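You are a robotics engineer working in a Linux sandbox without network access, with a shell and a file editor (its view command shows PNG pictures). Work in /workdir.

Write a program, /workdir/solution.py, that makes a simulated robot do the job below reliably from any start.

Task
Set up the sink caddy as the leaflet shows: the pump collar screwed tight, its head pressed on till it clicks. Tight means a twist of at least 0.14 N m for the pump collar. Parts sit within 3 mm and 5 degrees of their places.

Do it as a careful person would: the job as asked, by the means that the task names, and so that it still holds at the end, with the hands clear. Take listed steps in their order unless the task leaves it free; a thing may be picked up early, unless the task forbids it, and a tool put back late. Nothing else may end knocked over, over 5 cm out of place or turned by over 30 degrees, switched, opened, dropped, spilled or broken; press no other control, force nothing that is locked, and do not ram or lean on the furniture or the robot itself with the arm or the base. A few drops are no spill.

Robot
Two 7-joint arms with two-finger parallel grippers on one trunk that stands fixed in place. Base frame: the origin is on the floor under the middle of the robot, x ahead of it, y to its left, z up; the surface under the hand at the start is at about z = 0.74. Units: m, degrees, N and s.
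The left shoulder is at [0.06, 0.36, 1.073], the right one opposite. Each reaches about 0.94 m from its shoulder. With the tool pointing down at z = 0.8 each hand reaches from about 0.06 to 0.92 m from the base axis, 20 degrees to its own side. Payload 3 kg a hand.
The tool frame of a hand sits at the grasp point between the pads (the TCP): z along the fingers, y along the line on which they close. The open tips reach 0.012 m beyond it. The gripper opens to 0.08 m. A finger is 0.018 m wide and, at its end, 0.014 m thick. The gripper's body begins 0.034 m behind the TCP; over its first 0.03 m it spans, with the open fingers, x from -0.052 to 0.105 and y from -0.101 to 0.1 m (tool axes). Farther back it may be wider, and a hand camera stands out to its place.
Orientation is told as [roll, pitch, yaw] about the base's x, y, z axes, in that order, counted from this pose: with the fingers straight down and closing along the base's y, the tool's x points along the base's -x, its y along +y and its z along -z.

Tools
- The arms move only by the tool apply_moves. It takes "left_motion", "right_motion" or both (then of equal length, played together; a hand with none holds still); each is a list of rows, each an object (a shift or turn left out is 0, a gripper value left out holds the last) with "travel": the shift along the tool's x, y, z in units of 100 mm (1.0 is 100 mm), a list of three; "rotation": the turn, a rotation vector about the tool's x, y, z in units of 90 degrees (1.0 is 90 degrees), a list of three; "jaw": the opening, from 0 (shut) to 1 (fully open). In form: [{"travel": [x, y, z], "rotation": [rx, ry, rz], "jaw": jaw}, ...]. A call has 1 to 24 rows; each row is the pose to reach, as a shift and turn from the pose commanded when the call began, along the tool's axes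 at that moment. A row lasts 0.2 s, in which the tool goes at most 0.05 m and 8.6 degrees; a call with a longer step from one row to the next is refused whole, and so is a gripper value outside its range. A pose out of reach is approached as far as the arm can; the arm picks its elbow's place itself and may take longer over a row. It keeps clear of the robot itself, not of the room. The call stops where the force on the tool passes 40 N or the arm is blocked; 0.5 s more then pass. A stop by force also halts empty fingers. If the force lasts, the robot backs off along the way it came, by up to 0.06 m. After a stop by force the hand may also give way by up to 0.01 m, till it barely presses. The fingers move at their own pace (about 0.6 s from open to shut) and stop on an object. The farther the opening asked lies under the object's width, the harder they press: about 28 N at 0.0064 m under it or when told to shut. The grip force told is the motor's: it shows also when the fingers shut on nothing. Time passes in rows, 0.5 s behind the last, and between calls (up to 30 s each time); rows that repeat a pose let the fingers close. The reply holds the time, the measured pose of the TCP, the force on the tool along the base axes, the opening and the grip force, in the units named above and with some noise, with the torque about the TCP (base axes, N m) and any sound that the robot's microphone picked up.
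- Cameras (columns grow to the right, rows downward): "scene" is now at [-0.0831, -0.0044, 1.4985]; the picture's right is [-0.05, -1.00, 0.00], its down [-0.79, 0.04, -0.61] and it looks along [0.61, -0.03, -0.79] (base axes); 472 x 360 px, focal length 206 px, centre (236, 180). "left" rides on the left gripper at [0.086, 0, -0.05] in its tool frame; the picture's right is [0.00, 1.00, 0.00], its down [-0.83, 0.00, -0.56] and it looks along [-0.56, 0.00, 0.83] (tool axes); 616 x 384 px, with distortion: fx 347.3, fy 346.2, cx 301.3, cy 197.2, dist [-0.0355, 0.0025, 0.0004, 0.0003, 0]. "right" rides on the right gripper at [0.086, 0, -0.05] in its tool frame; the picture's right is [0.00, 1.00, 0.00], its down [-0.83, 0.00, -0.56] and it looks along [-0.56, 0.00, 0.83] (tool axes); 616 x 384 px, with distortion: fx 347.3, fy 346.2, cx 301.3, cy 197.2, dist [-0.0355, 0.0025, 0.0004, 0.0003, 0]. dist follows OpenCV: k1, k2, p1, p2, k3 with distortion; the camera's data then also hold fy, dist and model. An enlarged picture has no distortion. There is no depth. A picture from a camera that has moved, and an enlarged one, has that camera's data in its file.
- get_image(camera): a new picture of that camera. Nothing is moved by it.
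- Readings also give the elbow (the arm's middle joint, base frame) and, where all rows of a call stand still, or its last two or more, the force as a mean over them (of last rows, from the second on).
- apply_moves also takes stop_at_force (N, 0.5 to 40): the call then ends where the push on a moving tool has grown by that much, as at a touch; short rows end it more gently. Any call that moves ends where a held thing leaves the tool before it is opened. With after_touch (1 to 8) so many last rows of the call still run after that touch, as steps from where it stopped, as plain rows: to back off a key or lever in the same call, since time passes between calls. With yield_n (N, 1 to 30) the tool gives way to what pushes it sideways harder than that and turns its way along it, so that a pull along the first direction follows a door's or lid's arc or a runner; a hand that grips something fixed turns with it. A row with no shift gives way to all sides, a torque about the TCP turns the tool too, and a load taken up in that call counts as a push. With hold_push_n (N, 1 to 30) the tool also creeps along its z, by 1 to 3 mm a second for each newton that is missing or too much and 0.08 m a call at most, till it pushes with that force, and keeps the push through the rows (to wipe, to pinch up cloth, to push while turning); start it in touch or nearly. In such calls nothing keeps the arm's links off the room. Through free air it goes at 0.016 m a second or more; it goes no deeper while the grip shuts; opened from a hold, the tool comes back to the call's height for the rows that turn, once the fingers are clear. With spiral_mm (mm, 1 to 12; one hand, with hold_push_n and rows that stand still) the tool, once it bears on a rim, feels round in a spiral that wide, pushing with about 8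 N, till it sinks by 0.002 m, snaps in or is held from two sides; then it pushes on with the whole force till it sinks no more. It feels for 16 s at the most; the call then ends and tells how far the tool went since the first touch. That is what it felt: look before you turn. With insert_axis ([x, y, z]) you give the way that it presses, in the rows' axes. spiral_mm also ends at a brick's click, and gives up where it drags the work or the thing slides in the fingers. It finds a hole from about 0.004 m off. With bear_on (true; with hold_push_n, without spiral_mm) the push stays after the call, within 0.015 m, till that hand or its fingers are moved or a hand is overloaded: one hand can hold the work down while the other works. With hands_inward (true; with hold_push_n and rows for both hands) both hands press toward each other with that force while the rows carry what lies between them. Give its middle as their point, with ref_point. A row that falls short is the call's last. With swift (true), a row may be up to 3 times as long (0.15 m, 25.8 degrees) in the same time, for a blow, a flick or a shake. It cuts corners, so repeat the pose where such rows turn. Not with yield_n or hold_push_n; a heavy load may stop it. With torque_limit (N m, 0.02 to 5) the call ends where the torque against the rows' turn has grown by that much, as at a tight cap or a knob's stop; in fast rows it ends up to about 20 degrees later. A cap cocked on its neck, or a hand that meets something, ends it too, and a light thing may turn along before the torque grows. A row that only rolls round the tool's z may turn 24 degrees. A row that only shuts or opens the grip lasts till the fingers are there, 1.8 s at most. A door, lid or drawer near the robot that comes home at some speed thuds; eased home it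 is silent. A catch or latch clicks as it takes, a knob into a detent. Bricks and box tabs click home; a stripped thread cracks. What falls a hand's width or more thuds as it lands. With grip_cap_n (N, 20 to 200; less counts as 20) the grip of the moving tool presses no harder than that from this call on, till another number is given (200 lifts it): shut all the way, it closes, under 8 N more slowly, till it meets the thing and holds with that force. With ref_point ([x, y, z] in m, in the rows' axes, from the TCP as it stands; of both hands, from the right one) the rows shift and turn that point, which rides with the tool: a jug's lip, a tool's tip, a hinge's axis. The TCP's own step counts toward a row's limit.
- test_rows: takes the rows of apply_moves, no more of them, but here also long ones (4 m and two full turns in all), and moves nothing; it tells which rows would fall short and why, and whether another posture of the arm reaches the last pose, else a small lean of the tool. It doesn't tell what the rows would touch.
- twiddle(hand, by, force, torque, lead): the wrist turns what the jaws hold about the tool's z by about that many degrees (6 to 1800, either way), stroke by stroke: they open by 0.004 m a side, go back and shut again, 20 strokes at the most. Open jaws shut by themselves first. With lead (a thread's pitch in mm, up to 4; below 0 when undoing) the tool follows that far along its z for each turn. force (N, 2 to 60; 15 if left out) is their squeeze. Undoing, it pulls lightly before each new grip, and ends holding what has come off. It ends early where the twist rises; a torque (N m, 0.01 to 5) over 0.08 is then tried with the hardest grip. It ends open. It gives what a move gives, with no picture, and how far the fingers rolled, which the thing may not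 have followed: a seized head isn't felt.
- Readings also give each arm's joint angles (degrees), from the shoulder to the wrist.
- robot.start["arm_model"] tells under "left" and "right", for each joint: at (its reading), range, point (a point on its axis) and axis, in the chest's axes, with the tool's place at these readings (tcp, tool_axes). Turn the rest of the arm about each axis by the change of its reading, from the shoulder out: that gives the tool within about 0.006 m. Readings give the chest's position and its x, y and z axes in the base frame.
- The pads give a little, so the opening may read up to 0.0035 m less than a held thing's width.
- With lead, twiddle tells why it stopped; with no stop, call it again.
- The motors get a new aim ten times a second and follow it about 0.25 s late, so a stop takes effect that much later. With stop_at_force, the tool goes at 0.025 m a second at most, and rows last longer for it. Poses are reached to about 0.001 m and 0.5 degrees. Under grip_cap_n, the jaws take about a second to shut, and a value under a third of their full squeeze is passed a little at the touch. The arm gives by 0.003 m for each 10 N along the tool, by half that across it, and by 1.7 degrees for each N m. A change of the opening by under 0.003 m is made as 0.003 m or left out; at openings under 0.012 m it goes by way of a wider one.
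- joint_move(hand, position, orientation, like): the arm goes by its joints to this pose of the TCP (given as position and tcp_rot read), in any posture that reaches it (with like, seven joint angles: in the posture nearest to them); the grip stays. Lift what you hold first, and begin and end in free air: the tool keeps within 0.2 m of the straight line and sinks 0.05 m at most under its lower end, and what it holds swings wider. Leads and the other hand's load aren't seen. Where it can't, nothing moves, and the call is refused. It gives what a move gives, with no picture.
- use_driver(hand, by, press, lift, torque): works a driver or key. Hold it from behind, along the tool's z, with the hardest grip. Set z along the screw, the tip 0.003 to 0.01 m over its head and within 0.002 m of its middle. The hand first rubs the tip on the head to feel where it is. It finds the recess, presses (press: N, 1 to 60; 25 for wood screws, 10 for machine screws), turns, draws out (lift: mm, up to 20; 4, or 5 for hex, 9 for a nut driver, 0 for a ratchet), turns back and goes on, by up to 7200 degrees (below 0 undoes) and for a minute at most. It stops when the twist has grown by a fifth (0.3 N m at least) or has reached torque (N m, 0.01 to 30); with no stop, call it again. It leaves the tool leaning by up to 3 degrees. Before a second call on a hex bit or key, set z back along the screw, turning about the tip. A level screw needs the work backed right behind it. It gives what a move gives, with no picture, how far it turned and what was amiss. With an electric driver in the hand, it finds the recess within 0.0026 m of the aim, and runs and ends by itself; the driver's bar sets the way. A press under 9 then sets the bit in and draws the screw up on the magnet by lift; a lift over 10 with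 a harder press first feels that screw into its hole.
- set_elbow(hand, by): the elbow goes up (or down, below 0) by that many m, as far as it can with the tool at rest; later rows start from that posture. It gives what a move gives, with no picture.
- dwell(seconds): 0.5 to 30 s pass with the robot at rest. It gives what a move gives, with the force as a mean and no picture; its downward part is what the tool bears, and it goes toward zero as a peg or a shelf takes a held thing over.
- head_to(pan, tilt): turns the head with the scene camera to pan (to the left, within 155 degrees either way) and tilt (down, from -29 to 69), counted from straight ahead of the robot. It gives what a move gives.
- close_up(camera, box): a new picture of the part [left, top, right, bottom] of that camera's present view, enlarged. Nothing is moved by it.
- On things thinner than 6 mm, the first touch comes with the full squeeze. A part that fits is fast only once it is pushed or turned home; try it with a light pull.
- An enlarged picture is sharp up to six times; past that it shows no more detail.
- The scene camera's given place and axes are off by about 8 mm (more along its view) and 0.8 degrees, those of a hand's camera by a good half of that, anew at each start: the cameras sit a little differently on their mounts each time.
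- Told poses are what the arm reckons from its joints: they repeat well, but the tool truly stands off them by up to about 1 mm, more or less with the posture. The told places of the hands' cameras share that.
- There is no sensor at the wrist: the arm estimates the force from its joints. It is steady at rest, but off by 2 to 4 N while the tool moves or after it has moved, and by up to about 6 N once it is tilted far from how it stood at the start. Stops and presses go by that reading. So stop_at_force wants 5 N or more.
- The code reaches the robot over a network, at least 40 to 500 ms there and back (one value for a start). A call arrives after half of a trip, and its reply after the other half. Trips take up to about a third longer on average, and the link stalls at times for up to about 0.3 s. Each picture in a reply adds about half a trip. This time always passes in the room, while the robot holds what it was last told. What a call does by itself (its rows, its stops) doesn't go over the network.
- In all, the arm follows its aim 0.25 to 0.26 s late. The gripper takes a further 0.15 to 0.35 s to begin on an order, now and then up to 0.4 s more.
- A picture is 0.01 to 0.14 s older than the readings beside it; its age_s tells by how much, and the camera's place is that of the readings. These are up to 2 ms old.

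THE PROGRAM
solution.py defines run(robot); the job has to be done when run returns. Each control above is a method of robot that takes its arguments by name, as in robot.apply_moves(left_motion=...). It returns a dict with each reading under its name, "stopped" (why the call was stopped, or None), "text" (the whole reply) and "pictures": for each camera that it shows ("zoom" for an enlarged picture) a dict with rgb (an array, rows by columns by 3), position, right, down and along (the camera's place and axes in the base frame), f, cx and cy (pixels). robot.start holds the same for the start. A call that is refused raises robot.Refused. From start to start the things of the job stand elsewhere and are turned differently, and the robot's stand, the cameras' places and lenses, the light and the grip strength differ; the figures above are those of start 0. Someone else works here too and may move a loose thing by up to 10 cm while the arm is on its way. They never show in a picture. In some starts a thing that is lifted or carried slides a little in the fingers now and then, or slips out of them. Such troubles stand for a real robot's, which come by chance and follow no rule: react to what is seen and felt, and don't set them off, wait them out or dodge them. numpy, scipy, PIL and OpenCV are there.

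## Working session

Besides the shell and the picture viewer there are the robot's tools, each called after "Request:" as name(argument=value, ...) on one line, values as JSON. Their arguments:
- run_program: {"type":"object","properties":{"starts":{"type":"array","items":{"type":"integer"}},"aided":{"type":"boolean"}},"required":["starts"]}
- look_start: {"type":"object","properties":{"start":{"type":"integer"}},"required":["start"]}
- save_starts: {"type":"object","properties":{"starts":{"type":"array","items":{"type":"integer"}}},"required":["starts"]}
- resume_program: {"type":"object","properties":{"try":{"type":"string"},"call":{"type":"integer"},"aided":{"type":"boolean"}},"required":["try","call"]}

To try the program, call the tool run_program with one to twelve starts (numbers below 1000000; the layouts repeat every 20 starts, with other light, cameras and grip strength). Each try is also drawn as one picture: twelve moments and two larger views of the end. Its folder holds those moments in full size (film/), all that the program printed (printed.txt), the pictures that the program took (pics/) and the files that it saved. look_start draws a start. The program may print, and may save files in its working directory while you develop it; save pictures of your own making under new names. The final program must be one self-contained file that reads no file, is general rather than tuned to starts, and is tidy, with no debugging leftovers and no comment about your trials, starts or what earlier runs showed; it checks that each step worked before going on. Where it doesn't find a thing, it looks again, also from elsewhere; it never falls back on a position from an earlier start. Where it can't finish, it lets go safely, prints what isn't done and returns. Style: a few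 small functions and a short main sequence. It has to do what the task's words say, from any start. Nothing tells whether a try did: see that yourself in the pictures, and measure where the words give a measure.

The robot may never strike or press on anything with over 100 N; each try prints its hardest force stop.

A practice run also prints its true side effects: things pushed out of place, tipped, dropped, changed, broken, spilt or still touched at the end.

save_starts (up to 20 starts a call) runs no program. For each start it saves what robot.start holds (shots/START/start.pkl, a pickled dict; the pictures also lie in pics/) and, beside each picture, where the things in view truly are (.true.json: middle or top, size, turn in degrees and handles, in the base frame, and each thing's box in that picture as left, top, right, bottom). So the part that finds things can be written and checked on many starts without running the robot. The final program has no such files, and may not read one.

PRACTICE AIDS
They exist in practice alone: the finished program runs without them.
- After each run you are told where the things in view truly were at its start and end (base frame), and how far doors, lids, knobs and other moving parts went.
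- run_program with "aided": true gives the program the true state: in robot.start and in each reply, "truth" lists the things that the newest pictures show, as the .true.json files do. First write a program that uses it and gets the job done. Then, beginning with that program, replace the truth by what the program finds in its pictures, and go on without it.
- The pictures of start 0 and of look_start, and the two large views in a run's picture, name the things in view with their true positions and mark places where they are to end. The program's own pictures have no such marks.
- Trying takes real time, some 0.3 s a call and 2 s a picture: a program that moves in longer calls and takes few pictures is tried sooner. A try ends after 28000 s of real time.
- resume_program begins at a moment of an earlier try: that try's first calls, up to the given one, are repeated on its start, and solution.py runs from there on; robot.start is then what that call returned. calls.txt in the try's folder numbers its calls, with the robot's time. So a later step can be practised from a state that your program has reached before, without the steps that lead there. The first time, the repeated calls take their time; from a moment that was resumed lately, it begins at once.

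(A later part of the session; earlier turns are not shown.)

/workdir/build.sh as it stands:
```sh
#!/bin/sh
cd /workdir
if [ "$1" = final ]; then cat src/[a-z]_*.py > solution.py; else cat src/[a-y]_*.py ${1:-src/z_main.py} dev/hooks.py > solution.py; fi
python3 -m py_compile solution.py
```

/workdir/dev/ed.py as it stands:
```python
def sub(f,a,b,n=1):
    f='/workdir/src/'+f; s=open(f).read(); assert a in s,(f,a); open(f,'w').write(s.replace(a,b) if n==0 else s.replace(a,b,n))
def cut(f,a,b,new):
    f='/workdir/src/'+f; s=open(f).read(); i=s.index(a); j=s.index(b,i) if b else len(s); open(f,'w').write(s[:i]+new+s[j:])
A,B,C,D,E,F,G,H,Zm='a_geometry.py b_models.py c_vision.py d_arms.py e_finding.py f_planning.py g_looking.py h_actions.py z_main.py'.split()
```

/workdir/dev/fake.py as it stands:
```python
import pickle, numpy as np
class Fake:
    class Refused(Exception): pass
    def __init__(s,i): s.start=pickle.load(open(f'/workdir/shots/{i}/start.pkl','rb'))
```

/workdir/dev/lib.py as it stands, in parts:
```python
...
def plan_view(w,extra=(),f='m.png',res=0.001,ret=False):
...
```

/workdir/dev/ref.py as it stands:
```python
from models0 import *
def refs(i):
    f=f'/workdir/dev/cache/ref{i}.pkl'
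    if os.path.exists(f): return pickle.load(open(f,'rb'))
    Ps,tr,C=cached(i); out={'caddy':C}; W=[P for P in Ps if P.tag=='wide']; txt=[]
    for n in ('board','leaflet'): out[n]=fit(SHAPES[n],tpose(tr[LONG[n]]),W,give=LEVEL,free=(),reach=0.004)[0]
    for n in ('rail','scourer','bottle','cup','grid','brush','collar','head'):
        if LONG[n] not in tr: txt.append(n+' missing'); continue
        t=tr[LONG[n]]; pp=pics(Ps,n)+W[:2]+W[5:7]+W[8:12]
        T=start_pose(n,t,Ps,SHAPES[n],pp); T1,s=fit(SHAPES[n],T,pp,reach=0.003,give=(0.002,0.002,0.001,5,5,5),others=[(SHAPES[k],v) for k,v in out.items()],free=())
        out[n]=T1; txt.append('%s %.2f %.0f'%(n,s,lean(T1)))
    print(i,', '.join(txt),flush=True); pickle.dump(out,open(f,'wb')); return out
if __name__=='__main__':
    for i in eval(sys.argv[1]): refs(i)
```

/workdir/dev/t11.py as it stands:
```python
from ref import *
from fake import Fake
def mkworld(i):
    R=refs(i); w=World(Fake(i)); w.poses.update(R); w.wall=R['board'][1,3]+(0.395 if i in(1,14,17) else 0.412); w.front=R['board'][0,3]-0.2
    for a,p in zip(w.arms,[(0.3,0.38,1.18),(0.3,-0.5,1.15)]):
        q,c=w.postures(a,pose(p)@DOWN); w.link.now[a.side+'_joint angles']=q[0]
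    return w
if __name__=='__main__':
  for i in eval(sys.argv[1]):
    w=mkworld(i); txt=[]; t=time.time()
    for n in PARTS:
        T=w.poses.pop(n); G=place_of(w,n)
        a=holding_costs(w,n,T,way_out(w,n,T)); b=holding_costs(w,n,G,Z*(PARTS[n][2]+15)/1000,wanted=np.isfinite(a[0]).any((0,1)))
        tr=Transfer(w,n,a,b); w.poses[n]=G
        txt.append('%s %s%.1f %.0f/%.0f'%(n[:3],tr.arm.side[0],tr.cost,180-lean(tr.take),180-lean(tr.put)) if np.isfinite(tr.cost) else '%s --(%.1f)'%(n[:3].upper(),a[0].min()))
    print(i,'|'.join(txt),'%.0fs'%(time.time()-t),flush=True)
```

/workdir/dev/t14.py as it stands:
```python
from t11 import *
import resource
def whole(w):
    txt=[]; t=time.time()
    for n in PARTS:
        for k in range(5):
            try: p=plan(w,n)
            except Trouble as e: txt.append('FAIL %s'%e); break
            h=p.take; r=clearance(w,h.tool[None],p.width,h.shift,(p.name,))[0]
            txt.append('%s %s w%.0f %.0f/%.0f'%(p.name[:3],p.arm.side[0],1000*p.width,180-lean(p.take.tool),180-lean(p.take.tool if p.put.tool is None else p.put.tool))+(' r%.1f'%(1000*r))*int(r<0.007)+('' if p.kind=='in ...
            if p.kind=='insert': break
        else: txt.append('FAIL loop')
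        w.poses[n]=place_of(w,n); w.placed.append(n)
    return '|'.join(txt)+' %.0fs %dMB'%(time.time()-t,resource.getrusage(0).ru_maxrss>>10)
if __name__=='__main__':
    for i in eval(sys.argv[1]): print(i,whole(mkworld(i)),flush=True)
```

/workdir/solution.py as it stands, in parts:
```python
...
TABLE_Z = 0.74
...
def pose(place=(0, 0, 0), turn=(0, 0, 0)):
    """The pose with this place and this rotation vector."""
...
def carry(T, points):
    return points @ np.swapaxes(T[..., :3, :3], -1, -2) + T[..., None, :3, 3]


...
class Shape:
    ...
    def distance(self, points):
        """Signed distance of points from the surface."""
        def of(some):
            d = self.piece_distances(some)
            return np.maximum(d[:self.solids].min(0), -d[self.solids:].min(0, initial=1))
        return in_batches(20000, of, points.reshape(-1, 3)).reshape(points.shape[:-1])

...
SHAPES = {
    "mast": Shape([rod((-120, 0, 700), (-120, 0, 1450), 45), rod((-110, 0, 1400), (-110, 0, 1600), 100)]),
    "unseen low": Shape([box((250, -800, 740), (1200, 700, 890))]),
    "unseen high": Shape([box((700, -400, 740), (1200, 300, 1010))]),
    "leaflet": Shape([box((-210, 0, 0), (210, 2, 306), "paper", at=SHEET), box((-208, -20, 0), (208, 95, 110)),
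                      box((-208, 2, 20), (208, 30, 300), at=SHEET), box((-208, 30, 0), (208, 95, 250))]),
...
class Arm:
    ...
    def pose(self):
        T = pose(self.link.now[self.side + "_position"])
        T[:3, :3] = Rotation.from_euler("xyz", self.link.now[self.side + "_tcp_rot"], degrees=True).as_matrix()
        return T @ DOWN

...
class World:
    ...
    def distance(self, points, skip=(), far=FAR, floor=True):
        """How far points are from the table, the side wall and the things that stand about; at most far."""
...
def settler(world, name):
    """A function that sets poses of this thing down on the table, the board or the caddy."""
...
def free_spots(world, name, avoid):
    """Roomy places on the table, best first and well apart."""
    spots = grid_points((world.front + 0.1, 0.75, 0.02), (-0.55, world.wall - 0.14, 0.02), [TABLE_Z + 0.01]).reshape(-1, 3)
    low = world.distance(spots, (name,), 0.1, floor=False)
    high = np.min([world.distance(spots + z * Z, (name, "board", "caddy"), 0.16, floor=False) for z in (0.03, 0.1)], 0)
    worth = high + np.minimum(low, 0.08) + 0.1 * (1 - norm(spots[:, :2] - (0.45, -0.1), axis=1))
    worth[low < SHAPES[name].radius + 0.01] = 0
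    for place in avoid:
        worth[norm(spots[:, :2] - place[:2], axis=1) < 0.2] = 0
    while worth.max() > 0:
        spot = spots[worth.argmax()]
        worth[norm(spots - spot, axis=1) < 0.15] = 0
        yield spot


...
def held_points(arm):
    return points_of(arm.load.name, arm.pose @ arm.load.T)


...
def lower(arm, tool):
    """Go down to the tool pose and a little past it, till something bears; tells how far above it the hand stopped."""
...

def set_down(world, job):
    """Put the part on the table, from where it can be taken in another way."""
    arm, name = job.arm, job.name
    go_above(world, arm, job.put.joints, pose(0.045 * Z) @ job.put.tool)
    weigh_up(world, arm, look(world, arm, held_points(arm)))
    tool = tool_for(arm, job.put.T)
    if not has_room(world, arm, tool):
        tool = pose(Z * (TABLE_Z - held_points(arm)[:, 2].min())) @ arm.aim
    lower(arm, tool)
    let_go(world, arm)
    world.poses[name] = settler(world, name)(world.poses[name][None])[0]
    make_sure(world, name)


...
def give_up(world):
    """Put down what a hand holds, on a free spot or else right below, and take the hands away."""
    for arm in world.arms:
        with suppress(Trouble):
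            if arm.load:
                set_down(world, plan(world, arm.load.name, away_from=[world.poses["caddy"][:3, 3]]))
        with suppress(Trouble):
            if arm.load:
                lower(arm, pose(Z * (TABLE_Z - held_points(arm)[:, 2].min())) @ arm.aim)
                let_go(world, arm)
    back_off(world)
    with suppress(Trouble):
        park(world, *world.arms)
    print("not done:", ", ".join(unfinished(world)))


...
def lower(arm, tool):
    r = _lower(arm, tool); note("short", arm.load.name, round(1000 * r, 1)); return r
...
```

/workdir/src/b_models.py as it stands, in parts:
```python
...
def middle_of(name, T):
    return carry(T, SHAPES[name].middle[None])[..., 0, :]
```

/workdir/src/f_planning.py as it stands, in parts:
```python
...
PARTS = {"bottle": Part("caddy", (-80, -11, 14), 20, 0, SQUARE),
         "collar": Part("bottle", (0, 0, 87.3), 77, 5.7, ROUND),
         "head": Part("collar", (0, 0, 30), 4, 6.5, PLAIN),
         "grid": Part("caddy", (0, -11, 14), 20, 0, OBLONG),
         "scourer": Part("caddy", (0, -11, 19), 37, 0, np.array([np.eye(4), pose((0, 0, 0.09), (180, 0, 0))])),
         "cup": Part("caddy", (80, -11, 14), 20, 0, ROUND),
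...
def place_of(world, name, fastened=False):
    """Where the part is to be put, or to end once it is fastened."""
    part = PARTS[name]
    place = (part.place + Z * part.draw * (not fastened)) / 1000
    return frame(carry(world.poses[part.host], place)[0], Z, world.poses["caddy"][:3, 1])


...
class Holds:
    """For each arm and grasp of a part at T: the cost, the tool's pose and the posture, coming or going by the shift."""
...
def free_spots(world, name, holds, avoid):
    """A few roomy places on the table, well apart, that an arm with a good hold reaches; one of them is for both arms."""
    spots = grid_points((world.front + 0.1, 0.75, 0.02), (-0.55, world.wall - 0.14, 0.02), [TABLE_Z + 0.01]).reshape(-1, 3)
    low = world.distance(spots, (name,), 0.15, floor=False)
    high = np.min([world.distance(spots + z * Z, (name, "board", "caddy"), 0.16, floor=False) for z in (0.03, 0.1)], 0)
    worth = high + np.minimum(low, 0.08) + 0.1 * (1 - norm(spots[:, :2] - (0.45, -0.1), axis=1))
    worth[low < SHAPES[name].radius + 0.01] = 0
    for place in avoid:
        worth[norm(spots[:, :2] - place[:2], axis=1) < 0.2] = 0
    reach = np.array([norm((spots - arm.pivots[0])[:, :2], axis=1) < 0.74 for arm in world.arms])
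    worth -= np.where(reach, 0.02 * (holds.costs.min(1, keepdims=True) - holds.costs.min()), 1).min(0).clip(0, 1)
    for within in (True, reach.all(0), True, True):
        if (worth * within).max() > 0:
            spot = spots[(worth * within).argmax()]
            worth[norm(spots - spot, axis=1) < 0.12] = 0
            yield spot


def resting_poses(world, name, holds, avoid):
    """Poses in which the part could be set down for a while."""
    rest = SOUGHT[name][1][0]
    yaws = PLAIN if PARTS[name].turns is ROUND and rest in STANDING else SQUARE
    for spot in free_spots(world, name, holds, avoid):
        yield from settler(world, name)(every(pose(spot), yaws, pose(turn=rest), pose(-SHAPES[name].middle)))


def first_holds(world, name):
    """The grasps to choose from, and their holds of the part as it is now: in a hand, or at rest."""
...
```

```bash
cd /workdir/dev && cat > t51.py <<'EOF'
from t11 import *
w=mkworld(9); N='scourer'
for n in list(PARTS)[:4]: w.poses[n]=place_of(w,n,True); w.placed.append(n)
print(w.wall,w.front,{n:middle_of(n,T).round(3) for n,T in w.poses.items() if n in(N,'rail','board','caddy','cup','brush')})
g,h=first_holds(w,N); print(h.costs.min(1),np.isfinite(h.costs).sum(1))
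f=Holds(w,N,place_of(w,N),0.052*Z,g)
for T in list(resting_poses(w,N,h,[]))[::2]:
    b=Holds(w,N,T,0.015*Z,g); print(T[:3,3].round(3),(b.costs+h.costs).min(1).round(1),(b.costs+f.costs).min(1).round(1))
plan_view(w,f='/workdir/m.png',res=0.0015)
EOF
OPENBLAS_NUM_THREADS=1 python3 t51.py
```

```text
0.6633278378194687 0.48488320861871764 {'caddy': array([ 0.681, -0.11 ,  0.757]), 'board': array([0.685, 0.251, 0.789]), 'rail': array([0.755, 0.331, 0.822]), 'scourer': array([0.655, 0.345, 0.798]), 'cup': array([0.582, 0.194, 0.767]), 'brush': array([0.722, 0.119, 0.79 ])}
[0.1914    inf] [21  0]
```

```bash
cd /workdir/dev && cat > p14.py <<'EOF'
from ed import *
cut(F,'    reach = np.array([norm((spots - arm.pivots','def resting_poses','''    reach = np.array([norm((spots - arm.pivots[0])[:, :2], axis=1) for arm in world.arms])
    strain = 0.02 * (holds.costs.min(1, keepdims=True) - holds.costs.min()) + np.maximum(reach - 0.74, 0) ** 2 * 6
    worth -= np.minimum(strain.min(0), 1)
    for within in (True, reach.max(0) < 0.8, True, True):
        if (worth * within).max() > 0:
            spot = spots[(worth * within).argmax()]
            worth[norm(spots - spot, axis=1) < 0.12] = 0
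            yield spot


''')
EOF
python3 p14.py && export OPENBLAS_NUM_THREADS=1 && python3 t51.py && (timeout 540 python3 t14.py "range(0,20,2)" > o1.txt 2>&1 & timeout 540 python3 t14.py "range(1,20,2)" > o2.txt 2>&1; wait; cat o1.txt o2.txt | sed 's/set down/sd/g' | grep -E "FAIL|shove| r[0-9]|Error" | cut -c1-260; cat o1.txt o2.txt | wc -l)
```

```text
0.6633278378194687 0.48488320861871764 {'caddy': array([ 0.681, -0.11 ,  0.757]), 'board': array([0.685, 0.251, 0.789]), 'rail': array([0.755, 0.331, 0.822]), 'scourer': array([0.655, 0.345, 0.798]), 'cup': array([0.582, 0.194, 0.767]), 'brush': array([0.722, 0.119, 0.79 ])}
[0.1914    inf] [21  0]
[ 0.585 -0.31   0.74 ] [inf inf] [inf 0.6]
[ 0.585 -0.31   0.74 ] [1.3 inf] [inf 0.5]
[ 0.705 -0.31   0.74 ] [inf inf] [inf 0.7]
[ 0.705 -0.31   0.74 ] [inf inf] [inf 0.5]
[ 0.585 -0.43   0.74 ] [inf inf] [inf 0.7]
[ 0.585 -0.43   0.74 ] [inf inf] [inf 0.5]
8 bot r w50 0/0|col l w33 43/45 r6.1|hea r w25 15/15|gri r w3 18/15 sd0|gri l w3 0/0|sco r w30 0/0 sd0|sco r w68 15/15|cup r w54 30/30 sd0|cup r w54 0/0|bru l w30 30/30|rai r w8 0/0 35s 184MB
3 bot l w50 0/0|col r w6 17/15 r6.3 sd90|col r w33 45/45|hea r w25 1/0|gri l w3 0/0 r3.0|sco r w30 15/15 sd0|sco r w68 0/0|cup r w54 0/0|bru r w30 45/45|rai l w8 0/0 55s 175MB
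7 bot l w50 1/0|col l w18 0/0 r4.0 sd90|col r w33 45/45|hea r w25 2/0|gri r w3 9/0|sco r w30 0/0 sd0|sco r w68 15/15|cup r w54 15/0|bru r w30 0/0|rai l w8 0/0 52s 182MB
13 bot r w50 45/45|col r w33 46/45|hea l w25 3/0 r5.3 sd0|hea r w25 0/0|gri r w3 15/15 sd0|gri r w3 0/0|sco r w30 15/15 sd0|sco r w68 0/0|cup l w54 0/0 sd0|cup r w54 0/0|bru r w30 1/0|rai l w8 15/15 41s 183MB
20
```

```bash
cd /workdir/dev && cat > p15.py <<'EOF'
from ed import *
sub(F,'''    low = world.distance(spots, (name,), 0.15, floor=False)
''','''    inside = (SHAPES["board"].pieces[0]["half"] - np.abs(carry(inv(world.poses["board"]), spots)))[:, :2].min(1)
    low = np.min([np.abs(inside), world.distance(spots, (name, "board"), 0.15, floor=False),
                  world.distance(spots + 0.085 * Z, (name,), 0.15, floor=False)], 0)
''')
sub(F,'"""A few roomy places on the table, well apart,','"""A few roomy places on the table or the board, well apart,')
sub(F,'''worth = high + np.minimum(low, 0.08) +''','''worth = high + np.minimum(low, 0.08) - 0.04 * (inside > 0) +''')
sub(H,'''        tool = pose(Z * (TABLE_Z - held_points(arm)[:, 2].min())) @ arm.aim
    lower(arm, tool)''','''        tool = straight_down(world, arm)
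    lower(arm, tool)''')
sub(H,'def set_down(world, job):','''def straight_down(world, arm):
    """The tool pose at which what the hand holds comes to rest on what lies under it."""
    return settler(world, arm.load.name)(arm.held[None])[0] @ inv(arm.load.T)


def set_down(world, job):''')
sub(H,'"""Put the part on the table, from where','"""Put the part where it rests for a while, and from where')
sub(Zm,'lower(arm, pose(Z * (TABLE_Z - held_points(arm)[:, 2].min())) @ arm.aim)','lower(arm, straight_down(world, arm))')
EOF
python3 p15.py && export OPENBLAS_NUM_THREADS=1 && python3 t51.py && (timeout 540 python3 t14.py "range(0,20,2)" > o1.txt 2>&1 & timeout 540 python3 t14.py "range(1,20,2)" > o2.txt 2>&1; wait; cat o1.txt o2.txt | sed 's/set down/sd/g' | grep -E "FAIL|shove| r[0-9]|Error|^9" | cut -c1-260; cat o1.txt o2.txt | wc -l); cd .. && ./build.sh && wc solution.py
```

```text
0.6633278378194687 0.48488320861871764 {'caddy': array([ 0.681, -0.11 ,  0.757]), 'board': array([0.685, 0.251, 0.789]), 'rail': array([0.755, 0.331, 0.822]), 'scourer': array([0.655, 0.345, 0.798]), 'cup': array([0.582, 0.194, 0.767]), 'brush': array([0.722, 0.119, 0.79 ])}
[0.1914    inf] [21  0]
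[ 0.585 -0.31   0.74 ] [inf inf] [inf 0.6]
[ 0.585 -0.31   0.74 ] [1.3 inf] [inf 0.5]
[0.665 0.29  0.752] [inf inf] [4.2 inf]
[0.665 0.29  0.752] [inf inf] [3.5 5.1]
[ 0.705 -0.31   0.74 ] [inf inf] [inf 0.7]
[ 0.705 -0.31   0.74 ] [inf inf] [inf 0.5]
8 bot r w50 0/0|col l w33 43/45 r6.1|hea r w25 15/15|gri r w3 18/15 sd0|gri l w3 0/0|sco r w30 0/0 sd0|sco r w68 15/15|cup r w54 30/30 sd0|cup r w54 0/0|bru l w30 30/30|rai r w8 0/0 34s 181MB
3 bot l w50 0/0|col r w6 17/15 r6.3 sd90|col r w33 45/45|hea r w25 1/0|gri l w3 0/0 r3.0|sco r w30 15/15 sd0|sco r w68 0/0|cup r w54 0/0|bru r w30 45/45|rai l w8 0/0 42s 174MB
7 bot l w50 1/0|col l w18 0/0 r4.0 sd90|col r w33 45/45|hea r w25 2/0|gri r w3 9/0|sco r w30 0/0 sd0|sco r w68 15/15|cup r w54 15/0|bru r w30 0/0|rai l w8 0/0 44s 180MB
9 bot l w50 0/0|col l w33 15/90|hea l w25 3/0|gri l w3 26/0|sco l w30 15/15 sd0|sco r w68 0/0|cup r w54 21/0|bru r w30 15/15|rai l w8 15/15 28s 180MB
13 bot r w50 45/45|col r w33 46/45|hea l w25 3/0 r5.3 sd0|hea r w25 0/0|gri r w3 15/15 sd0|gri r w3 0/0|sco r w30 15/15 sd0|sco r w68 0/0|cup l w54 0/0 sd0|cup r w54 0/0|bru r w30 1/0|rai l w8 15/15 34s 181MB
20
  2077  13856 109138 solution.py
```

Request:
run_program(starts=[50,53,54,55,56,57,58,59,41,47,48,49])

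```text
start 50: the program ran to its end; ended at 2723 s after 1284 calls; force stops 0; side effects: none; picture: runs/025_start50/film.png
truly, at the start (base frame, m): sink caddy middle [0.564, -0.109, 0.757], turned -91.0 degrees; cloth rail middle [0.605, 0.33, 0.822], turned 0.0 degrees; drip grid middle [0.393, 0.281, 0.761], turned -74.0 degrees; pink scourer middle [0.505, 0.345, 0.797], turned -90.0 degrees; brush cup middle [0.517, 0.413, 0.771], turned -138.0 degrees; palm brush middle [0.45, -0.005, 0.778], turned 5.0 degrees; amber bottle middle [0.69, 0.038, 0.766], turned -31.0 degrees; pump collar middle [0.657, 0.2, 0.756], turned 71.0 degrees; pump head middle [0.427, 0.094, 0.751], turned -161.0 degrees; caddy parts board middle [0.535, 0.25, 0.789], turned -90.0 degrees
truly, at the end (base frame, m): sink caddy middle [0.564, -0.109, 0.757], turned -91.0 degrees; cloth rail middle [0.436, -0.259, 0.761], turned -1.0 degrees; drip grid middle [0.553, -0.108, 0.775], turned 89.0 degrees; pink scourer middle [0.553, -0.108, 0.804], turned -92.0 degrees; brush cup middle [0.551, -0.188, 0.773], turned -17.0 degrees; palm brush middle [0.551, -0.188, 0.797], turned -2.0 degrees; amber bottle middle [0.555, -0.028, 0.803], turned 179.0 degrees; pump collar middle [0.555, -0.028, 0.826], turned 1.0 degrees; pump head middle [0.54, -0.028, 0.882], turned -92.0 degrees
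the collar is not where it was
the head slipped out of the fingers
the head slipped out of the fingers
the fingers did not get the head
the rail slipped out of the fingers
the rail was not found
the rail slipped out of the fingers
the other hand cannot take the rail
the other hand cannot take the rail
the other hand cannot take the rail
no way to move the rail
the other hand cannot take the rail
not done: rail

start 53: the program ran to its end; ended at 1565 s after 893 calls; force stops 0; side effects: none; picture: runs/025_start53/film.png
truly, at the start (base frame, m): sink caddy middle [0.633, -0.174, 0.757], turned -89.0 degrees; cloth rail middle [0.655, 0.28, 0.822], turned 0.0 degrees; drip grid middle [0.574, 0.168, 0.773], turned -86.0 degrees; pink scourer middle [0.555, 0.295, 0.797], turned -90.0 degrees; brush cup middle [0.588, 0.446, 0.759], turned 64.0 degrees; palm brush middle [0.452, 0.093, 0.778], turned 170.0 degrees; amber bottle middle [0.399, 0.199, 0.765], turned 74.0 degrees; pump collar middle [0.479, -0.085, 0.756], turned -11.0 degrees; pump head middle [0.468, 0.269, 0.751], turned -23.0 degrees; caddy parts board middle [0.585, 0.2, 0.789], turned -90.0 degrees; caddy leaflet middle [0.889, -0.008, 0.873], turned -94.0 degrees
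truly, at the end (base frame, m): sink caddy middle [0.633, -0.174, 0.757], turned -89.0 degrees; cloth rail middle [0.683, -0.173, 0.824], turned 1.0 degrees; drip grid middle [0.622, -0.175, 0.775], turned -89.0 degrees; pink scourer middle [0.622, -0.174, 0.804], turned -89.0 degrees; brush cup middle [0.623, -0.254, 0.773], turned 104.0 degrees; palm brush middle [0.623, -0.254, 0.797], turned 154.0 degrees; amber bottle middle [0.622, -0.094, 0.803], turned 1.0 degrees; pump collar middle [0.622, -0.094, 0.826], turned -29.0 degrees; pump head middle [0.607, -0.094, 0.882], turned -89.0 degrees
the grid is not where it was

start 54: the program ran to its end; ended at 1374 s after 755 calls; force stops 0; side effects: none; picture: runs/025_start54/film.png
truly, at the start (base frame, m): sink caddy middle [0.424, -0.173, 0.757], turned -94.0 degrees; cloth rail middle [0.515, 0.305, 0.822], turned 4.0 degrees; drip grid middle [0.468, 0.059, 0.773], turned 83.0 degrees; pink scourer middle [0.414, 0.312, 0.797], turned -86.0 degrees; brush cup middle [0.304, 0.203, 0.759], turned 23.0 degrees; palm brush middle [0.459, 0.126, 0.79], turned -104.0 degrees; amber bottle middle [0.579, 0.204, 0.789], turned -125.0 degrees; pump collar middle [0.312, -0.05, 0.756], turned -95.0 degrees; pump head middle [0.358, 0.128, 0.751], turned 14.0 degrees; caddy parts board middle [0.451, 0.22, 0.789], turned -86.0 degrees; caddy leaflet middle [0.746, -0.034, 0.873], turned -89.0 degrees; blue towel middle [0.887, -0.44, 0.76], its own corners [[0.956, -0.53, 0.741], [0.903, -0.435, 0.741], [0.847, -0.283, 0.741], [0.975, -0.411, 0.742]], 26% lying open
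truly, at the end (base frame, m): sink caddy middle [0.424, -0.173, 0.757], turned -94.0 degrees; cloth rail middle [0.474, -0.176, 0.824], turned -4.0 degrees; drip grid middle [0.412, -0.171, 0.775], turned 86.0 degrees; pink scourer middle [0.413, -0.171, 0.804], turned -94.0 degrees; brush cup middle [0.407, -0.252, 0.773], turned -45.0 degrees; palm brush middle [0.407, -0.251, 0.797], turned 127.0 degrees; amber bottle middle [0.419, -0.091, 0.803], turned -94.0 degrees; pump collar middle [0.419, -0.091, 0.826], turned 11.0 degrees; pump head middle [0.404, -0.09, 0.881], turned -94.0 degrees

start 55: the program ran to its end; ended at 3388 s after 1550 calls; force stops 0; side effects: none; picture: runs/025_start55/film.png
truly, at the start (base frame, m): sink caddy middle [0.547, -0.164, 0.757], turned -94.0 degrees; cloth rail middle [0.605, 0.28, 0.822], turned 0.0 degrees; drip grid middle [0.67, 0.333, 0.761], turned 90.0 degrees; pink scourer middle [0.505, 0.295, 0.797], turned -90.0 degrees; brush cup middle [0.653, 0.028, 0.759], turned 18.0 degrees; palm brush middle [0.519, 0.352, 0.79], turned -96.0 degrees; amber bottle middle [0.477, 0.12, 0.801], turned 2.0 degrees; pump collar middle [0.46, 0.502, 0.757], turned -63.0 degrees; pump head middle [0.668, 0.177, 0.751], turned 83.0 degrees; caddy parts board middle [0.535, 0.2, 0.789], turned -90.0 degrees; caddy leaflet middle [0.845, -0.051, 0.873], turned -100.0 degrees
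truly, at the end (base frame, m): sink caddy middle [0.547, -0.164, 0.757], turned -94.0 degrees; cloth rail middle [0.601, 0.28, 0.822], turned 0.0 degrees; drip grid middle [0.536, -0.162, 0.775], turned 85.0 degrees; pink scourer middle [0.537, -0.162, 0.804], turned -95.0 degrees; brush cup middle [0.531, -0.242, 0.773], turned 46.0 degrees; palm brush middle [0.53, -0.242, 0.797], turned -109.0 degrees; amber bottle middle [0.543, -0.083, 0.803], turned -4.0 degrees; pump collar middle [0.543, -0.083, 0.826], turned -86.0 degrees; pump head middle [0.528, -0.081, 0.881], turned -95.0 degrees
the collar slipped out of the fingers
the scourer did not stay in its place
the rail was not found
the rail was not found
the rail was not found
the rail was not found
the rail was not found
the rail was not found
the rail was not found
the rail was not found
not done: rail

start 56: the program ran to its end; ended at 1478 s after 867 calls; force stops 0; side effects: none; picture: runs/025_start56/film.png
truly, at the start (base frame, m): sink caddy middle [0.527, -0.215, 0.757], turned -80.0 degrees; cloth rail middle [0.555, 0.23, 0.822], turned 0.0 degrees; drip grid middle [0.605, 0.221, 0.761], turned 5.0 degrees; pink scourer middle [0.455, 0.245, 0.797], turned -90.0 degrees; brush cup middle [0.411, 0.166, 0.771], turned -64.0 degrees; palm brush middle [0.351, 0.245, 0.778], turned -17.0 degrees; amber bottle middle [0.602, 0.066, 0.796], turned -40.0 degrees; pump collar middle [0.349, 0.005, 0.756], turned -144.0 degrees; pump head middle [0.404, -0.122, 0.751], turned 16.0 degrees; caddy parts board middle [0.485, 0.15, 0.789], turned -90.0 degrees; caddy leaflet middle [0.798, -0.094, 0.873], turned -89.0 degrees
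truly, at the end (base frame, m): sink caddy middle [0.527, -0.215, 0.757], turned -80.0 degrees; cloth rail middle [0.576, -0.207, 0.824], turned 10.0 degrees; drip grid middle [0.517, -0.218, 0.775], turned 100.0 degrees; pink scourer middle [0.517, -0.218, 0.804], turned -81.0 degrees; brush cup middle [0.53, -0.296, 0.773], turned -27.0 degrees; palm brush middle [0.531, -0.295, 0.797], turned -124.0 degrees; amber bottle middle [0.503, -0.138, 0.803], turned -170.0 degrees; pump collar middle [0.503, -0.138, 0.826], turned -110.0 degrees; pump head middle [0.488, -0.142, 0.881], turned -77.0 degrees

start 57: the program ran to its end; ended at 1332 s after 802 calls; force stops 0; side effects: none; picture: runs/025_start57/film.png
truly, at the start (base frame, m): sink caddy middle [0.606, -0.238, 0.757], turned -87.0 degrees; cloth rail middle [0.658, 0.244, 0.822], turned -3.0 degrees; drip grid middle [0.591, 0.396, 0.768], turned -148.0 degrees; pink scourer middle [0.559, 0.264, 0.797], turned -93.0 degrees; brush cup middle [0.498, 0.166, 0.771], turned -102.0 degrees; palm brush middle [0.493, 0.404, 0.778], turned -160.0 degrees; amber bottle middle [0.554, 0.083, 0.801], turned 100.0 degrees; pump collar middle [0.743, 0.108, 0.756], turned 104.0 degrees; pump head middle [0.744, 0.25, 0.751], turned 38.0 degrees; caddy parts board middle [0.584, 0.168, 0.789], turned -93.0 degrees; caddy leaflet middle [0.908, -0.094, 0.873], turned -84.0 degrees
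truly, at the end (base frame, m): sink caddy middle [0.606, -0.238, 0.757], turned -87.0 degrees; cloth rail middle [0.656, -0.235, 0.824], turned 3.0 degrees; drip grid middle [0.596, -0.238, 0.775], turned 93.0 degrees; pink scourer middle [0.595, -0.238, 0.804], turned -88.0 degrees; brush cup middle [0.599, -0.318, 0.773], turned -51.0 degrees; palm brush middle [0.599, -0.317, 0.797], turned -55.0 degrees; amber bottle middle [0.592, -0.159, 0.803], turned -177.0 degrees; pump collar middle [0.592, -0.159, 0.826], turned 108.0 degrees; pump head middle [0.577, -0.16, 0.881], turned -86.0 degrees

start 58: the program ran to its end; ended at 2391 s after 1219 calls; force stops 0; side effects: none; picture: runs/025_start58/film.png
truly, at the start (base frame, m): sink caddy middle [0.62, -0.229, 0.757], turned -87.0 degrees; cloth rail middle [0.655, 0.23, 0.822], turned 0.0 degrees; drip grid middle [0.482, 0.363, 0.767], turned -29.0 degrees; pink scourer middle [0.555, 0.245, 0.797], turned -90.0 degrees; brush cup middle [0.468, -0.056, 0.765], turned -25.0 degrees; palm brush middle [0.72, 0.305, 0.778], turned 154.0 degrees; amber bottle middle [0.738, -0.038, 0.789], turned 1.0 degrees; pump collar middle [0.548, 0.008, 0.767], turned 134.0 degrees; pump head middle [0.715, 0.162, 0.751], turned -100.0 degrees; caddy parts board middle [0.585, 0.15, 0.789], turned -90.0 degrees; caddy leaflet middle [0.914, -0.109, 0.873], turned -90.0 degrees
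truly, at the end (base frame, m): sink caddy middle [0.646, -0.235, 0.757], turned -71.0 degrees; cloth rail middle [0.545, -0.4, 0.759], turned -84.0 degrees; drip grid middle [0.661, -0.249, 0.797], turned -161.0 degrees; pink scourer middle [0.537, -0.279, 0.755], turned -60.0 degrees; brush cup middle [0.662, -0.314, 0.773], turned -32.0 degrees; palm brush middle [0.939, -0.361, 0.762], turned -175.0 degrees; amber bottle middle [0.611, -0.162, 0.803], turned 19.0 degrees; pump collar middle [0.611, -0.162, 0.826], turned -160.0 degrees; pump head middle [0.597, -0.167, 0.881], turned -71.0 degrees
the head sits badly in the hand
the rail slipped out of the fingers
the rail was not found
the rail slipped out of the fingers
the rail was not found
the rail was not found
the other hand cannot take the rail
no way to move the rail
no way to move the rail
not done: rail

start 59: the program ran to its end; ended at 1749 s after 971 calls; force stops 1, the hardest at 44 N; side effects: none; picture: runs/025_start59/film.png
truly, at the start (base frame, m): sink caddy middle [0.628, -0.176, 0.757], turned -81.0 degrees; cloth rail middle [0.705, 0.28, 0.822], turned 0.0 degrees; drip grid middle [0.529, 0.422, 0.761], turned -28.0 degrees; pink scourer middle [0.605, 0.295, 0.797], turned -90.0 degrees; brush cup middle [0.503, 0.201, 0.759], turned 95.0 degrees; palm brush middle [0.792, 0.098, 0.762], turned -84.0 degrees; amber bottle middle [0.78, 0.333, 0.789], turned 100.0 degrees; pump collar middle [0.777, -0.04, 0.756], turned -38.0 degrees; pump head middle [0.554, 0.066, 0.763], turned 153.0 degrees; caddy parts board middle [0.635, 0.2, 0.789], turned -90.0 degrees
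truly, at the end (base frame, m): sink caddy middle [0.628, -0.176, 0.757], turned -81.0 degrees; cloth rail middle [0.678, -0.168, 0.824], turned 9.0 degrees; drip grid middle [0.617, -0.178, 0.775], turned -81.0 degrees; pink scourer middle [0.617, -0.176, 0.804], turned -81.0 degrees; brush cup middle [0.63, -0.256, 0.773], turned 149.0 degrees; palm brush middle [0.629, -0.256, 0.797], turned 37.0 degrees; amber bottle middle [0.605, -0.098, 0.803], turned -171.0 degrees; pump collar middle [0.605, -0.098, 0.826], turned -35.0 degrees; pump head middle [0.591, -0.1, 0.882], turned -82.0 degrees
the head sits badly in the hand

start 41: the program ran to its end; ended at 1310 s after 830 calls; force stops 0; side effects: none; picture: runs/025_start41/film.png
truly, at the start (base frame, m): sink caddy middle [0.648, -0.238, 0.757], turned -98.0 degrees; cloth rail middle [0.72, 0.237, 0.822], turned -9.0 degrees; drip grid middle [0.656, 0.34, 0.773], turned 180.0 degrees; pink scourer middle [0.623, 0.267, 0.797], turned -99.0 degrees; brush cup middle [0.494, 0.007, 0.759], turned -2.0 degrees; palm brush middle [0.649, 0.04, 0.79], turned -178.0 degrees; amber bottle middle [0.521, 0.249, 0.794], turned -28.0 degrees; pump collar middle [0.746, -0.252, 0.756], turned -119.0 degrees; pump head middle [0.705, 0.033, 0.763], turned 171.0 degrees; caddy parts board middle [0.638, 0.169, 0.789], turned -99.0 degrees; caddy leaflet middle [0.939, -0.056, 0.873], turned -89.0 degrees
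truly, at the end (base frame, m): sink caddy middle [0.648, -0.238, 0.757], turned -98.0 degrees; cloth rail middle [0.697, -0.245, 0.824], turned -8.0 degrees; drip grid middle [0.637, -0.236, 0.775], turned 83.0 degrees; pink scourer middle [0.637, -0.236, 0.804], turned -98.0 degrees; brush cup middle [0.627, -0.317, 0.773], turned 37.0 degrees; palm brush middle [0.626, -0.316, 0.797], turned 129.0 degrees; amber bottle middle [0.648, -0.157, 0.803], turned -7.0 degrees; pump collar middle [0.648, -0.157, 0.826], turned -44.0 degrees; pump head middle [0.633, -0.155, 0.882], turned -98.0 degrees

start 47: the program ran to its end; ended at 1382 s after 811 calls; force stops 0; side effects: none; picture: runs/025_start47/film.png
truly, at the start (base frame, m): sink caddy middle [0.562, -0.172, 0.757], turned -59.0 degrees; cloth rail middle [0.605, 0.28, 0.822], turned 0.0 degrees; drip grid middle [0.657, 0.132, 0.768], turned -62.0 degrees; pink scourer middle [0.505, 0.295, 0.797], turned -90.0 degrees; brush cup middle [0.649, 0.045, 0.765], turned -70.0 degrees; palm brush middle [0.447, 0.14, 0.79], turned -56.0 degrees; amber bottle middle [0.674, 0.296, 0.789], turned -69.0 degrees; pump collar middle [0.672, 0.209, 0.756], turned 74.0 degrees; pump head middle [0.52, 0.067, 0.763], turned -57.0 degrees; caddy parts board middle [0.535, 0.2, 0.789], turned -90.0 degrees; caddy leaflet middle [0.835, -0.056, 0.873], turned -88.0 degrees
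truly, at the end (base frame, m): sink caddy middle [0.562, -0.172, 0.757], turned -59.0 degrees; cloth rail middle [0.605, -0.146, 0.824], turned 31.0 degrees; drip grid middle [0.553, -0.178, 0.775], turned -59.0 degrees; pink scourer middle [0.553, -0.177, 0.804], turned -59.0 degrees; brush cup middle [0.593, -0.247, 0.773], turned -9.0 degrees; palm brush middle [0.592, -0.246, 0.797], turned -29.0 degrees; amber bottle middle [0.512, -0.109, 0.803], turned 31.0 degrees; pump collar middle [0.512, -0.109, 0.826], turned 3.0 degrees; pump head middle [0.499, -0.116, 0.882], turned -61.0 degrees

start 48: the program ran to its end; ended at 1752 s after 880 calls; force stops 0; side effects: none; picture: runs/025_start48/film.png
truly, at the start (base frame, m): sink caddy middle [0.52, -0.232, 0.757], turned -81.0 degrees; cloth rail middle [0.555, 0.23, 0.822], turned 0.0 degrees; drip grid middle [0.364, 0.359, 0.768], turned -106.0 degrees; pink scourer middle [0.455, 0.245, 0.797], turned -90.0 degrees; brush cup middle [0.473, 0.379, 0.759], turned -82.0 degrees; palm brush middle [0.613, 0.277, 0.778], turned -107.0 degrees; amber bottle middle [0.512, 0.038, 0.801], turned -126.0 degrees; pump collar middle [0.631, 0.061, 0.755], turned -36.0 degrees; pump head middle [0.621, -0.063, 0.751], turned 72.0 degrees; caddy leaflet middle [0.795, -0.094, 0.873], turned -87.0 degrees; caddy parts board middle [0.485, 0.15, 0.789], turned -90.0 degrees
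truly, at the end (base frame, m): sink caddy middle [0.52, -0.232, 0.757], turned -81.0 degrees; cloth rail middle [0.569, -0.224, 0.824], turned 9.0 degrees; drip grid middle [0.509, -0.234, 0.775], turned -81.0 degrees; pink scourer middle [0.508, -0.233, 0.804], turned -81.0 degrees; brush cup middle [0.521, -0.313, 0.773], turned 129.0 degrees; palm brush middle [0.521, -0.313, 0.797], turned 57.0 degrees; amber bottle middle [0.497, -0.155, 0.803], turned -171.0 degrees; pump collar middle [0.497, -0.155, 0.826], turned -127.0 degrees; pump head middle [0.482, -0.157, 0.881], turned -81.0 degrees
the bottle is not where it was

start 49: the program ran to its end; ended at 1445 s after 843 calls; force stops 0; side effects: none; picture: runs/025_start49/film.png
truly, at the start (base frame, m): sink caddy middle [0.681, -0.11, 0.757], turned -93.0 degrees; cloth rail middle [0.755, 0.33, 0.822], turned 0.0 degrees; drip grid middle [0.596, 0.472, 0.767], turned 119.0 degrees; pink scourer middle [0.655, 0.345, 0.797], turned -90.0 degrees; brush cup middle [0.582, 0.193, 0.767], turned 47.0 degrees; palm brush middle [0.722, 0.118, 0.79], turned 76.0 degrees; amber bottle middle [0.845, 0.363, 0.789], turned -173.0 degrees; pump collar middle [0.816, 0.041, 0.756], turned 71.0 degrees; pump head middle [0.804, 0.153, 0.751], turned -121.0 degrees; caddy parts board middle [0.685, 0.25, 0.789], turned -90.0 degrees
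truly, at the end (base frame, m): sink caddy middle [0.681, -0.11, 0.757], turned -93.0 degrees; cloth rail middle [0.731, -0.112, 0.824], turned -3.0 degrees; drip grid middle [0.67, -0.109, 0.775], turned 88.0 degrees; pink scourer middle [0.67, -0.109, 0.804], turned -94.0 degrees; brush cup middle [0.666, -0.188, 0.773], turned 12.0 degrees; palm brush middle [0.665, -0.189, 0.797], turned 74.0 degrees; amber bottle middle [0.675, -0.029, 0.803], turned -93.0 degrees; pump collar middle [0.675, -0.029, 0.826], turned 30.0 degrees; pump head middle [0.66, -0.028, 0.881], turned -93.0 degrees
the collar is not where it was
```

```bash
cd /workdir && cp -r src bak/src6 && for s in 50 55 58; do echo == $s; grep -nE "PLAN|TROUBLE|noway|STOCK \[|Error|left the|find rail" runs/025_start$s/log.txt | sed -n '/PLAN rail\|find rail/,$p' | cut -c1-170 | tail -42; done
```

```text
== 50
463:1098.3 #496 TROUBLE the fingers did not get the head
464:1098.3 #496 STOCK ['head']
510:1202.3 #541 PLAN head left w 55 tilt 10/75 insert  50s
594:1384.1 #630 PLAN grid right w 3 tilt 0/0 insert  1s
646:1497.3 #702 PLAN scourer left w 30 tilt 0/0 set down [0.431, -0.29] 1s
673:1556.7 #735 PLAN scourer right w 68 tilt 15/15 insert  1s
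722:1654.5 #797 PLAN cup left w 54 tilt 0/0 insert  2s
775:1772.4 #870 PLAN brush right w 30 tilt 15/15 insert  2s
831:1875.2 #935 PLAN rail left w 8 tilt 0/0 insert  2s
838:1891.9 #944     apply l 5   p [0.6048, 0.3301, 0.9532] F [-0.6, 0.4, -1.5] w 0.0 20.4  the held thing left the tool 
839:1893.6 #945 TROUBLE the rail slipped out of the fingers
840:1893.6 #945 STOCK ['rail']
872:1964.9 #982   find rail 0.28 [0.6055, 0.3309, 0.824] lean 0
881:1990.0 #989   find rail 0.29 [0.6032, 0.3311, 0.8261] lean 0
890:2008.2 #997   find rail 0.31 [0.6021, 0.3305, 0.8271] lean 0
900:2029.9 #1003   find rail 0.31 [0.6022, 0.3304, 0.8287] lean 0
901:2029.9 #1003 TROUBLE the rail was not found
904:2045.7 #1004 TROUBLE the rail was not found
905:2045.7 #1004 STOCK ['rail']
940:2119.5 #1040   find rail 0.29 [0.6028, 0.3305, 0.8291] lean 0
951:2147.2 #1047   find rail 0.43 [0.6022, 0.3307, 0.8306] lean 2
954:2154.8 #1048 PLAN rail left w 8 tilt 2/0 insert  2s
963:2162.0 #1052   find rail 0.27 [0.6655, 0.3202, 0.7798] lean 96
971:2175.6 #1060     joint l 0   p [0.6514, 0.0328, 0.9666] F [-2.2, -3.6, 0.6] w 0.0 21.0  the held thing left the tool {'heard': 'thud'}
972:2177.2 #1061 TROUBLE the rail slipped out of the fingers
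973:2177.2 #1061 STOCK ['rail']
1004:2244.8 #1098   find rail 0.33 [0.7083, 0.0636, 0.7477] lean 92
1014:2274.9 #1107   find rail 0.41 [0.7011, 0.0656, 0.7574] lean 83
1023:2293.1 #1117   find rail 0.36 [0.7108, 0.0628, 0.7486] lean 88
1032:2325.0 #1127   find rail 0.37 [0.7092, 0.0616, 0.7502] lean 86
1036:2350.4 #1129 PLAN rail left w 8 tilt 11/75 hand over [0.55, 0.05] 20s
1052:2407.3 #1153 TROUBLE the other hand cannot take the rail
1060:2433.0 #1164 PLAN rail left w 8 tilt 75/65 hand over [0.45, -0.05] 20s
1065:2466.6 #1175 TROUBLE the other hand cannot take the rail
1079:2495.7 #1192 PLAN rail left w 8 tilt 65/64 hand over [0.45, -0.05] 20s
1084:2531.3 #1202 TROUBLE the other hand cannot take the rail
1101:2567.8 #1223 TROUBLE no way to move the rail
1110:2611.6 #1236 PLAN rail left w 8 tilt 65/63 hand over [0.45, -0.05] 21s
1115:2645.6 #1247 TROUBLE the other hand cannot take the rail
1123:2659.8 #1254 PLAN rail left w 8 tilt 64/30 set down [0.506, -0.2615] 2s
1144:2697.3 #1275   find rail 0.50 [0.4374, -0.2597, 0.7614] lean 105
1151:2713.1 #1283   find rail 0.52 [0.4365, -0.2589, 0.7603] lean 106
== 55
1079:2386.2 #1174 STOCK ['rail']
1113:2454.9 #1211   find rail 0.26 [0.6059, 0.2815, 0.823] lean 0
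1125:2483.3 #1219   find rail 0.28 [0.6059, 0.2824, 0.8229] lean 0
1134:2508.4 #1226   find rail 0.29 [0.6058, 0.285, 0.8235] lean 0
1142:2532.1 #1232   find rail 0.24 [0.8814, 0.3172, 0.7966] lean 106
1143:2532.1 #1232 TROUBLE the rail was not found
1146:2554.1 #1233 TROUBLE the rail was not found
1147:2554.1 #1233 STOCK ['rail']
1178:2622.5 #1267   find rail 0.36 [0.8983, 0.3234, 0.8044] lean 101
1188:2655.1 #1276   find rail 0.15 [0.9004, 0.2399, 0.7826] lean 87
1195:2679.5 #1284   find rail 0.15 [0.9009, 0.2364, 0.7823] lean 88
1202:2703.9 #1292   find rail 0.13 [0.9015, 0.2355, 0.7819] lean 87
1203:2703.9 #1292 TROUBLE the rail was not found
1207:2728.8 #1294 TROUBLE the rail was not found
1208:2728.8 #1294 STOCK ['rail']
1239:2797.1 #1328   find rail 0.31 [0.9058, 0.25, 0.781] lean 96
1249:2826.7 #1337   find rail 0.18 [0.9056, 0.249, 0.781] lean 98
1257:2844.8 #1345   find rail 0.17 [0.9059, 0.2473, 0.7804] lean 98
1269:2877.6 #1357   find rail 0.18 [0.9057, 0.2473, 0.7803] lean 98
1270:2877.6 #1357 TROUBLE the rail was not found
1274:2900.9 #1359 TROUBLE the rail was not found
1275:2900.9 #1359 STOCK ['rail']
1309:2969.6 #1396   find rail 0.27 [0.8916, 0.3177, 0.8089] lean 104
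1320:2999.2 #1406   find rail 0.12 [0.8996, 0.2314, 0.777] lean 85
1329:3022.2 #1415   find rail 0.16 [0.8858, 0.2593, 0.7537] lean 100
1339:3042.2 #1425   find rail 0.26 [0.8632, 0.0954, 0.7448] lean 89
1340:3042.2 #1425 TROUBLE the rail was not found
1344:3067.6 #1427 TROUBLE the rail was not found
1345:3067.6 #1427 STOCK ['rail']
1379:3135.8 #1464   find rail 0.23 [0.6052, 0.2821, 0.8226] lean 0
1392:3168.4 #1473   find rail 0.27 [0.6028, 0.2795, 0.8248] lean 0
1402:3190.4 #1480   find rail 0.27 [0.6023, 0.2809, 0.8265] lean 0
1412:3213.8 #1486   find rail 0.20 [0.8781, 0.3513, 0.794] lean 99
1413:3213.8 #1486 TROUBLE the rail was not found
1416:3234.9 #1487 TROUBLE the rail was not found
1417:3234.9 #1487 STOCK ['rail']
1448:3301.2 #1521   find rail 0.24 [0.9102, 0.2461, 0.7765] lean 114
1457:3322.5 #1529   find rail 0.15 [0.8923, 0.2532, 0.7495] lean 92
1465:3340.6 #1537   find rail 0.17 [0.893, 0.2547, 0.7488] lean 90
1472:3362.4 #1544   find rail 0.16 [0.9039, 0.2414, 0.7818] lean 102
1473:3362.4 #1544 TROUBLE the rail was not found
1477:3388.2 #1546 TROUBLE the rail was not found
== 58
684:1308.9 #788 TROUBLE the rail slipped out of the fingers
685:1308.9 #788 STOCK ['rail']
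716:1380.3 #825   find rail 0.20 [0.6543, 0.2319, 0.8224] lean 0
727:1403.0 #832   find rail 0.25 [0.6555, 0.2307, 0.8247] lean 0
737:1422.1 #839   find rail 0.25 [0.6549, 0.2306, 0.8266] lean 0
746:1446.7 #845   find rail 0.31 [0.6567, 0.2306, 0.8273] lean 2
747:1446.7 #845 TROUBLE the rail was not found
750:1469.3 #846 TROUBLE the rail was not found
751:1469.3 #846 STOCK ['rail']
784:1536.7 #881   find rail 0.22 [0.6562, 0.2302, 0.8277] lean 0
795:1558.5 #888   find rail 0.27 [0.6575, 0.2316, 0.8281] lean 0
805:1577.8 #895   find rail 0.26 [0.6569, 0.2305, 0.8293] lean 0
815:1600.0 #903   find rail 0.32 [0.6546, 0.2309, 0.831] lean 0
819:1626.4 #905 PLAN rail right w 8 tilt 15/15 insert  2s
829:1636.0 #910   find rail 0.45 [0.656, 0.2304, 0.831] lean 0
857:1692.9 #945     apply r 3  {'stop_at_force': 6} p [0.6702, -0.2265, 0.8941] F [0.4, -0.8, -1.3] w 0.0 23.8  the held thing left the tool 
858:1694.5 #946 TROUBLE the rail slipped out of the fingers
859:1694.5 #946 STOCK ['rail']
892:1768.8 #984   find rail 0.10 [0.7308, -0.2319, 0.7879] lean 78
902:1796.9 #993   find rail 0.20 [0.9095, 0.1888, 0.7933] lean 120
912:1824.4 #1003   find rail 0.14 [0.9098, 0.1873, 0.7941] lean 121
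920:1851.8 #1011   find rail 0.12 [0.9109, 0.1866, 0.7943] lean 122
921:1851.8 #1011 TROUBLE the rail was not found
925:1874.5 #1013 TROUBLE the rail was not found
926:1874.5 #1013 STOCK ['rail']
961:1940.1 #1048   find rail 0.11 [0.7549, -0.2292, 0.7973] lean 93
972:1980.3 #1058   find rail 0.14 [0.9175, 0.188, 0.7872] lean 101
983:2012.6 #1069   find rail 0.11 [0.7478, -0.2285, 0.7852] lean 97
994:2043.0 #1080   find rail 0.11 [0.7489, -0.2239, 0.7845] lean 95
995:2043.0 #1080 TROUBLE the rail was not found
1002:2078.2 #1089 TROUBLE the rail was not found
1003:2078.2 #1089 STOCK ['rail']
1036:2142.7 #1125   find rail 0.38 [0.547, -0.305, 0.7693] lean 95
1044:2171.5 #1133   find rail 0.43 [0.5472, -0.3051, 0.769] lean 95
1048:2181.0 #1135 PLAN rail right w 8 tilt 50/45 hand over [0.55, 0.05] 19s
1056:2205.1 #1139   find rail 0.52 [0.5377, -0.309, 0.7852] lean 114
1073:2238.9 #1159 TROUBLE the other hand cannot take the rail
1087:2271.0 #1173 TROUBLE no way to move the rail
1103:2317.9 #1187 TROUBLE no way to move the rail
1104:2317.9 #1187 PLAN rail right w 8 tilt 45/45 set down [0.4836, -0.4024] 3s
1124:2367.1 #1205   find rail 0.59 [0.5445, -0.4006, 0.7588] lean 90
1132:2381.0 #1213   find rail 0.57 [0.5445, -0.4015, 0.7599] lean 90
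```

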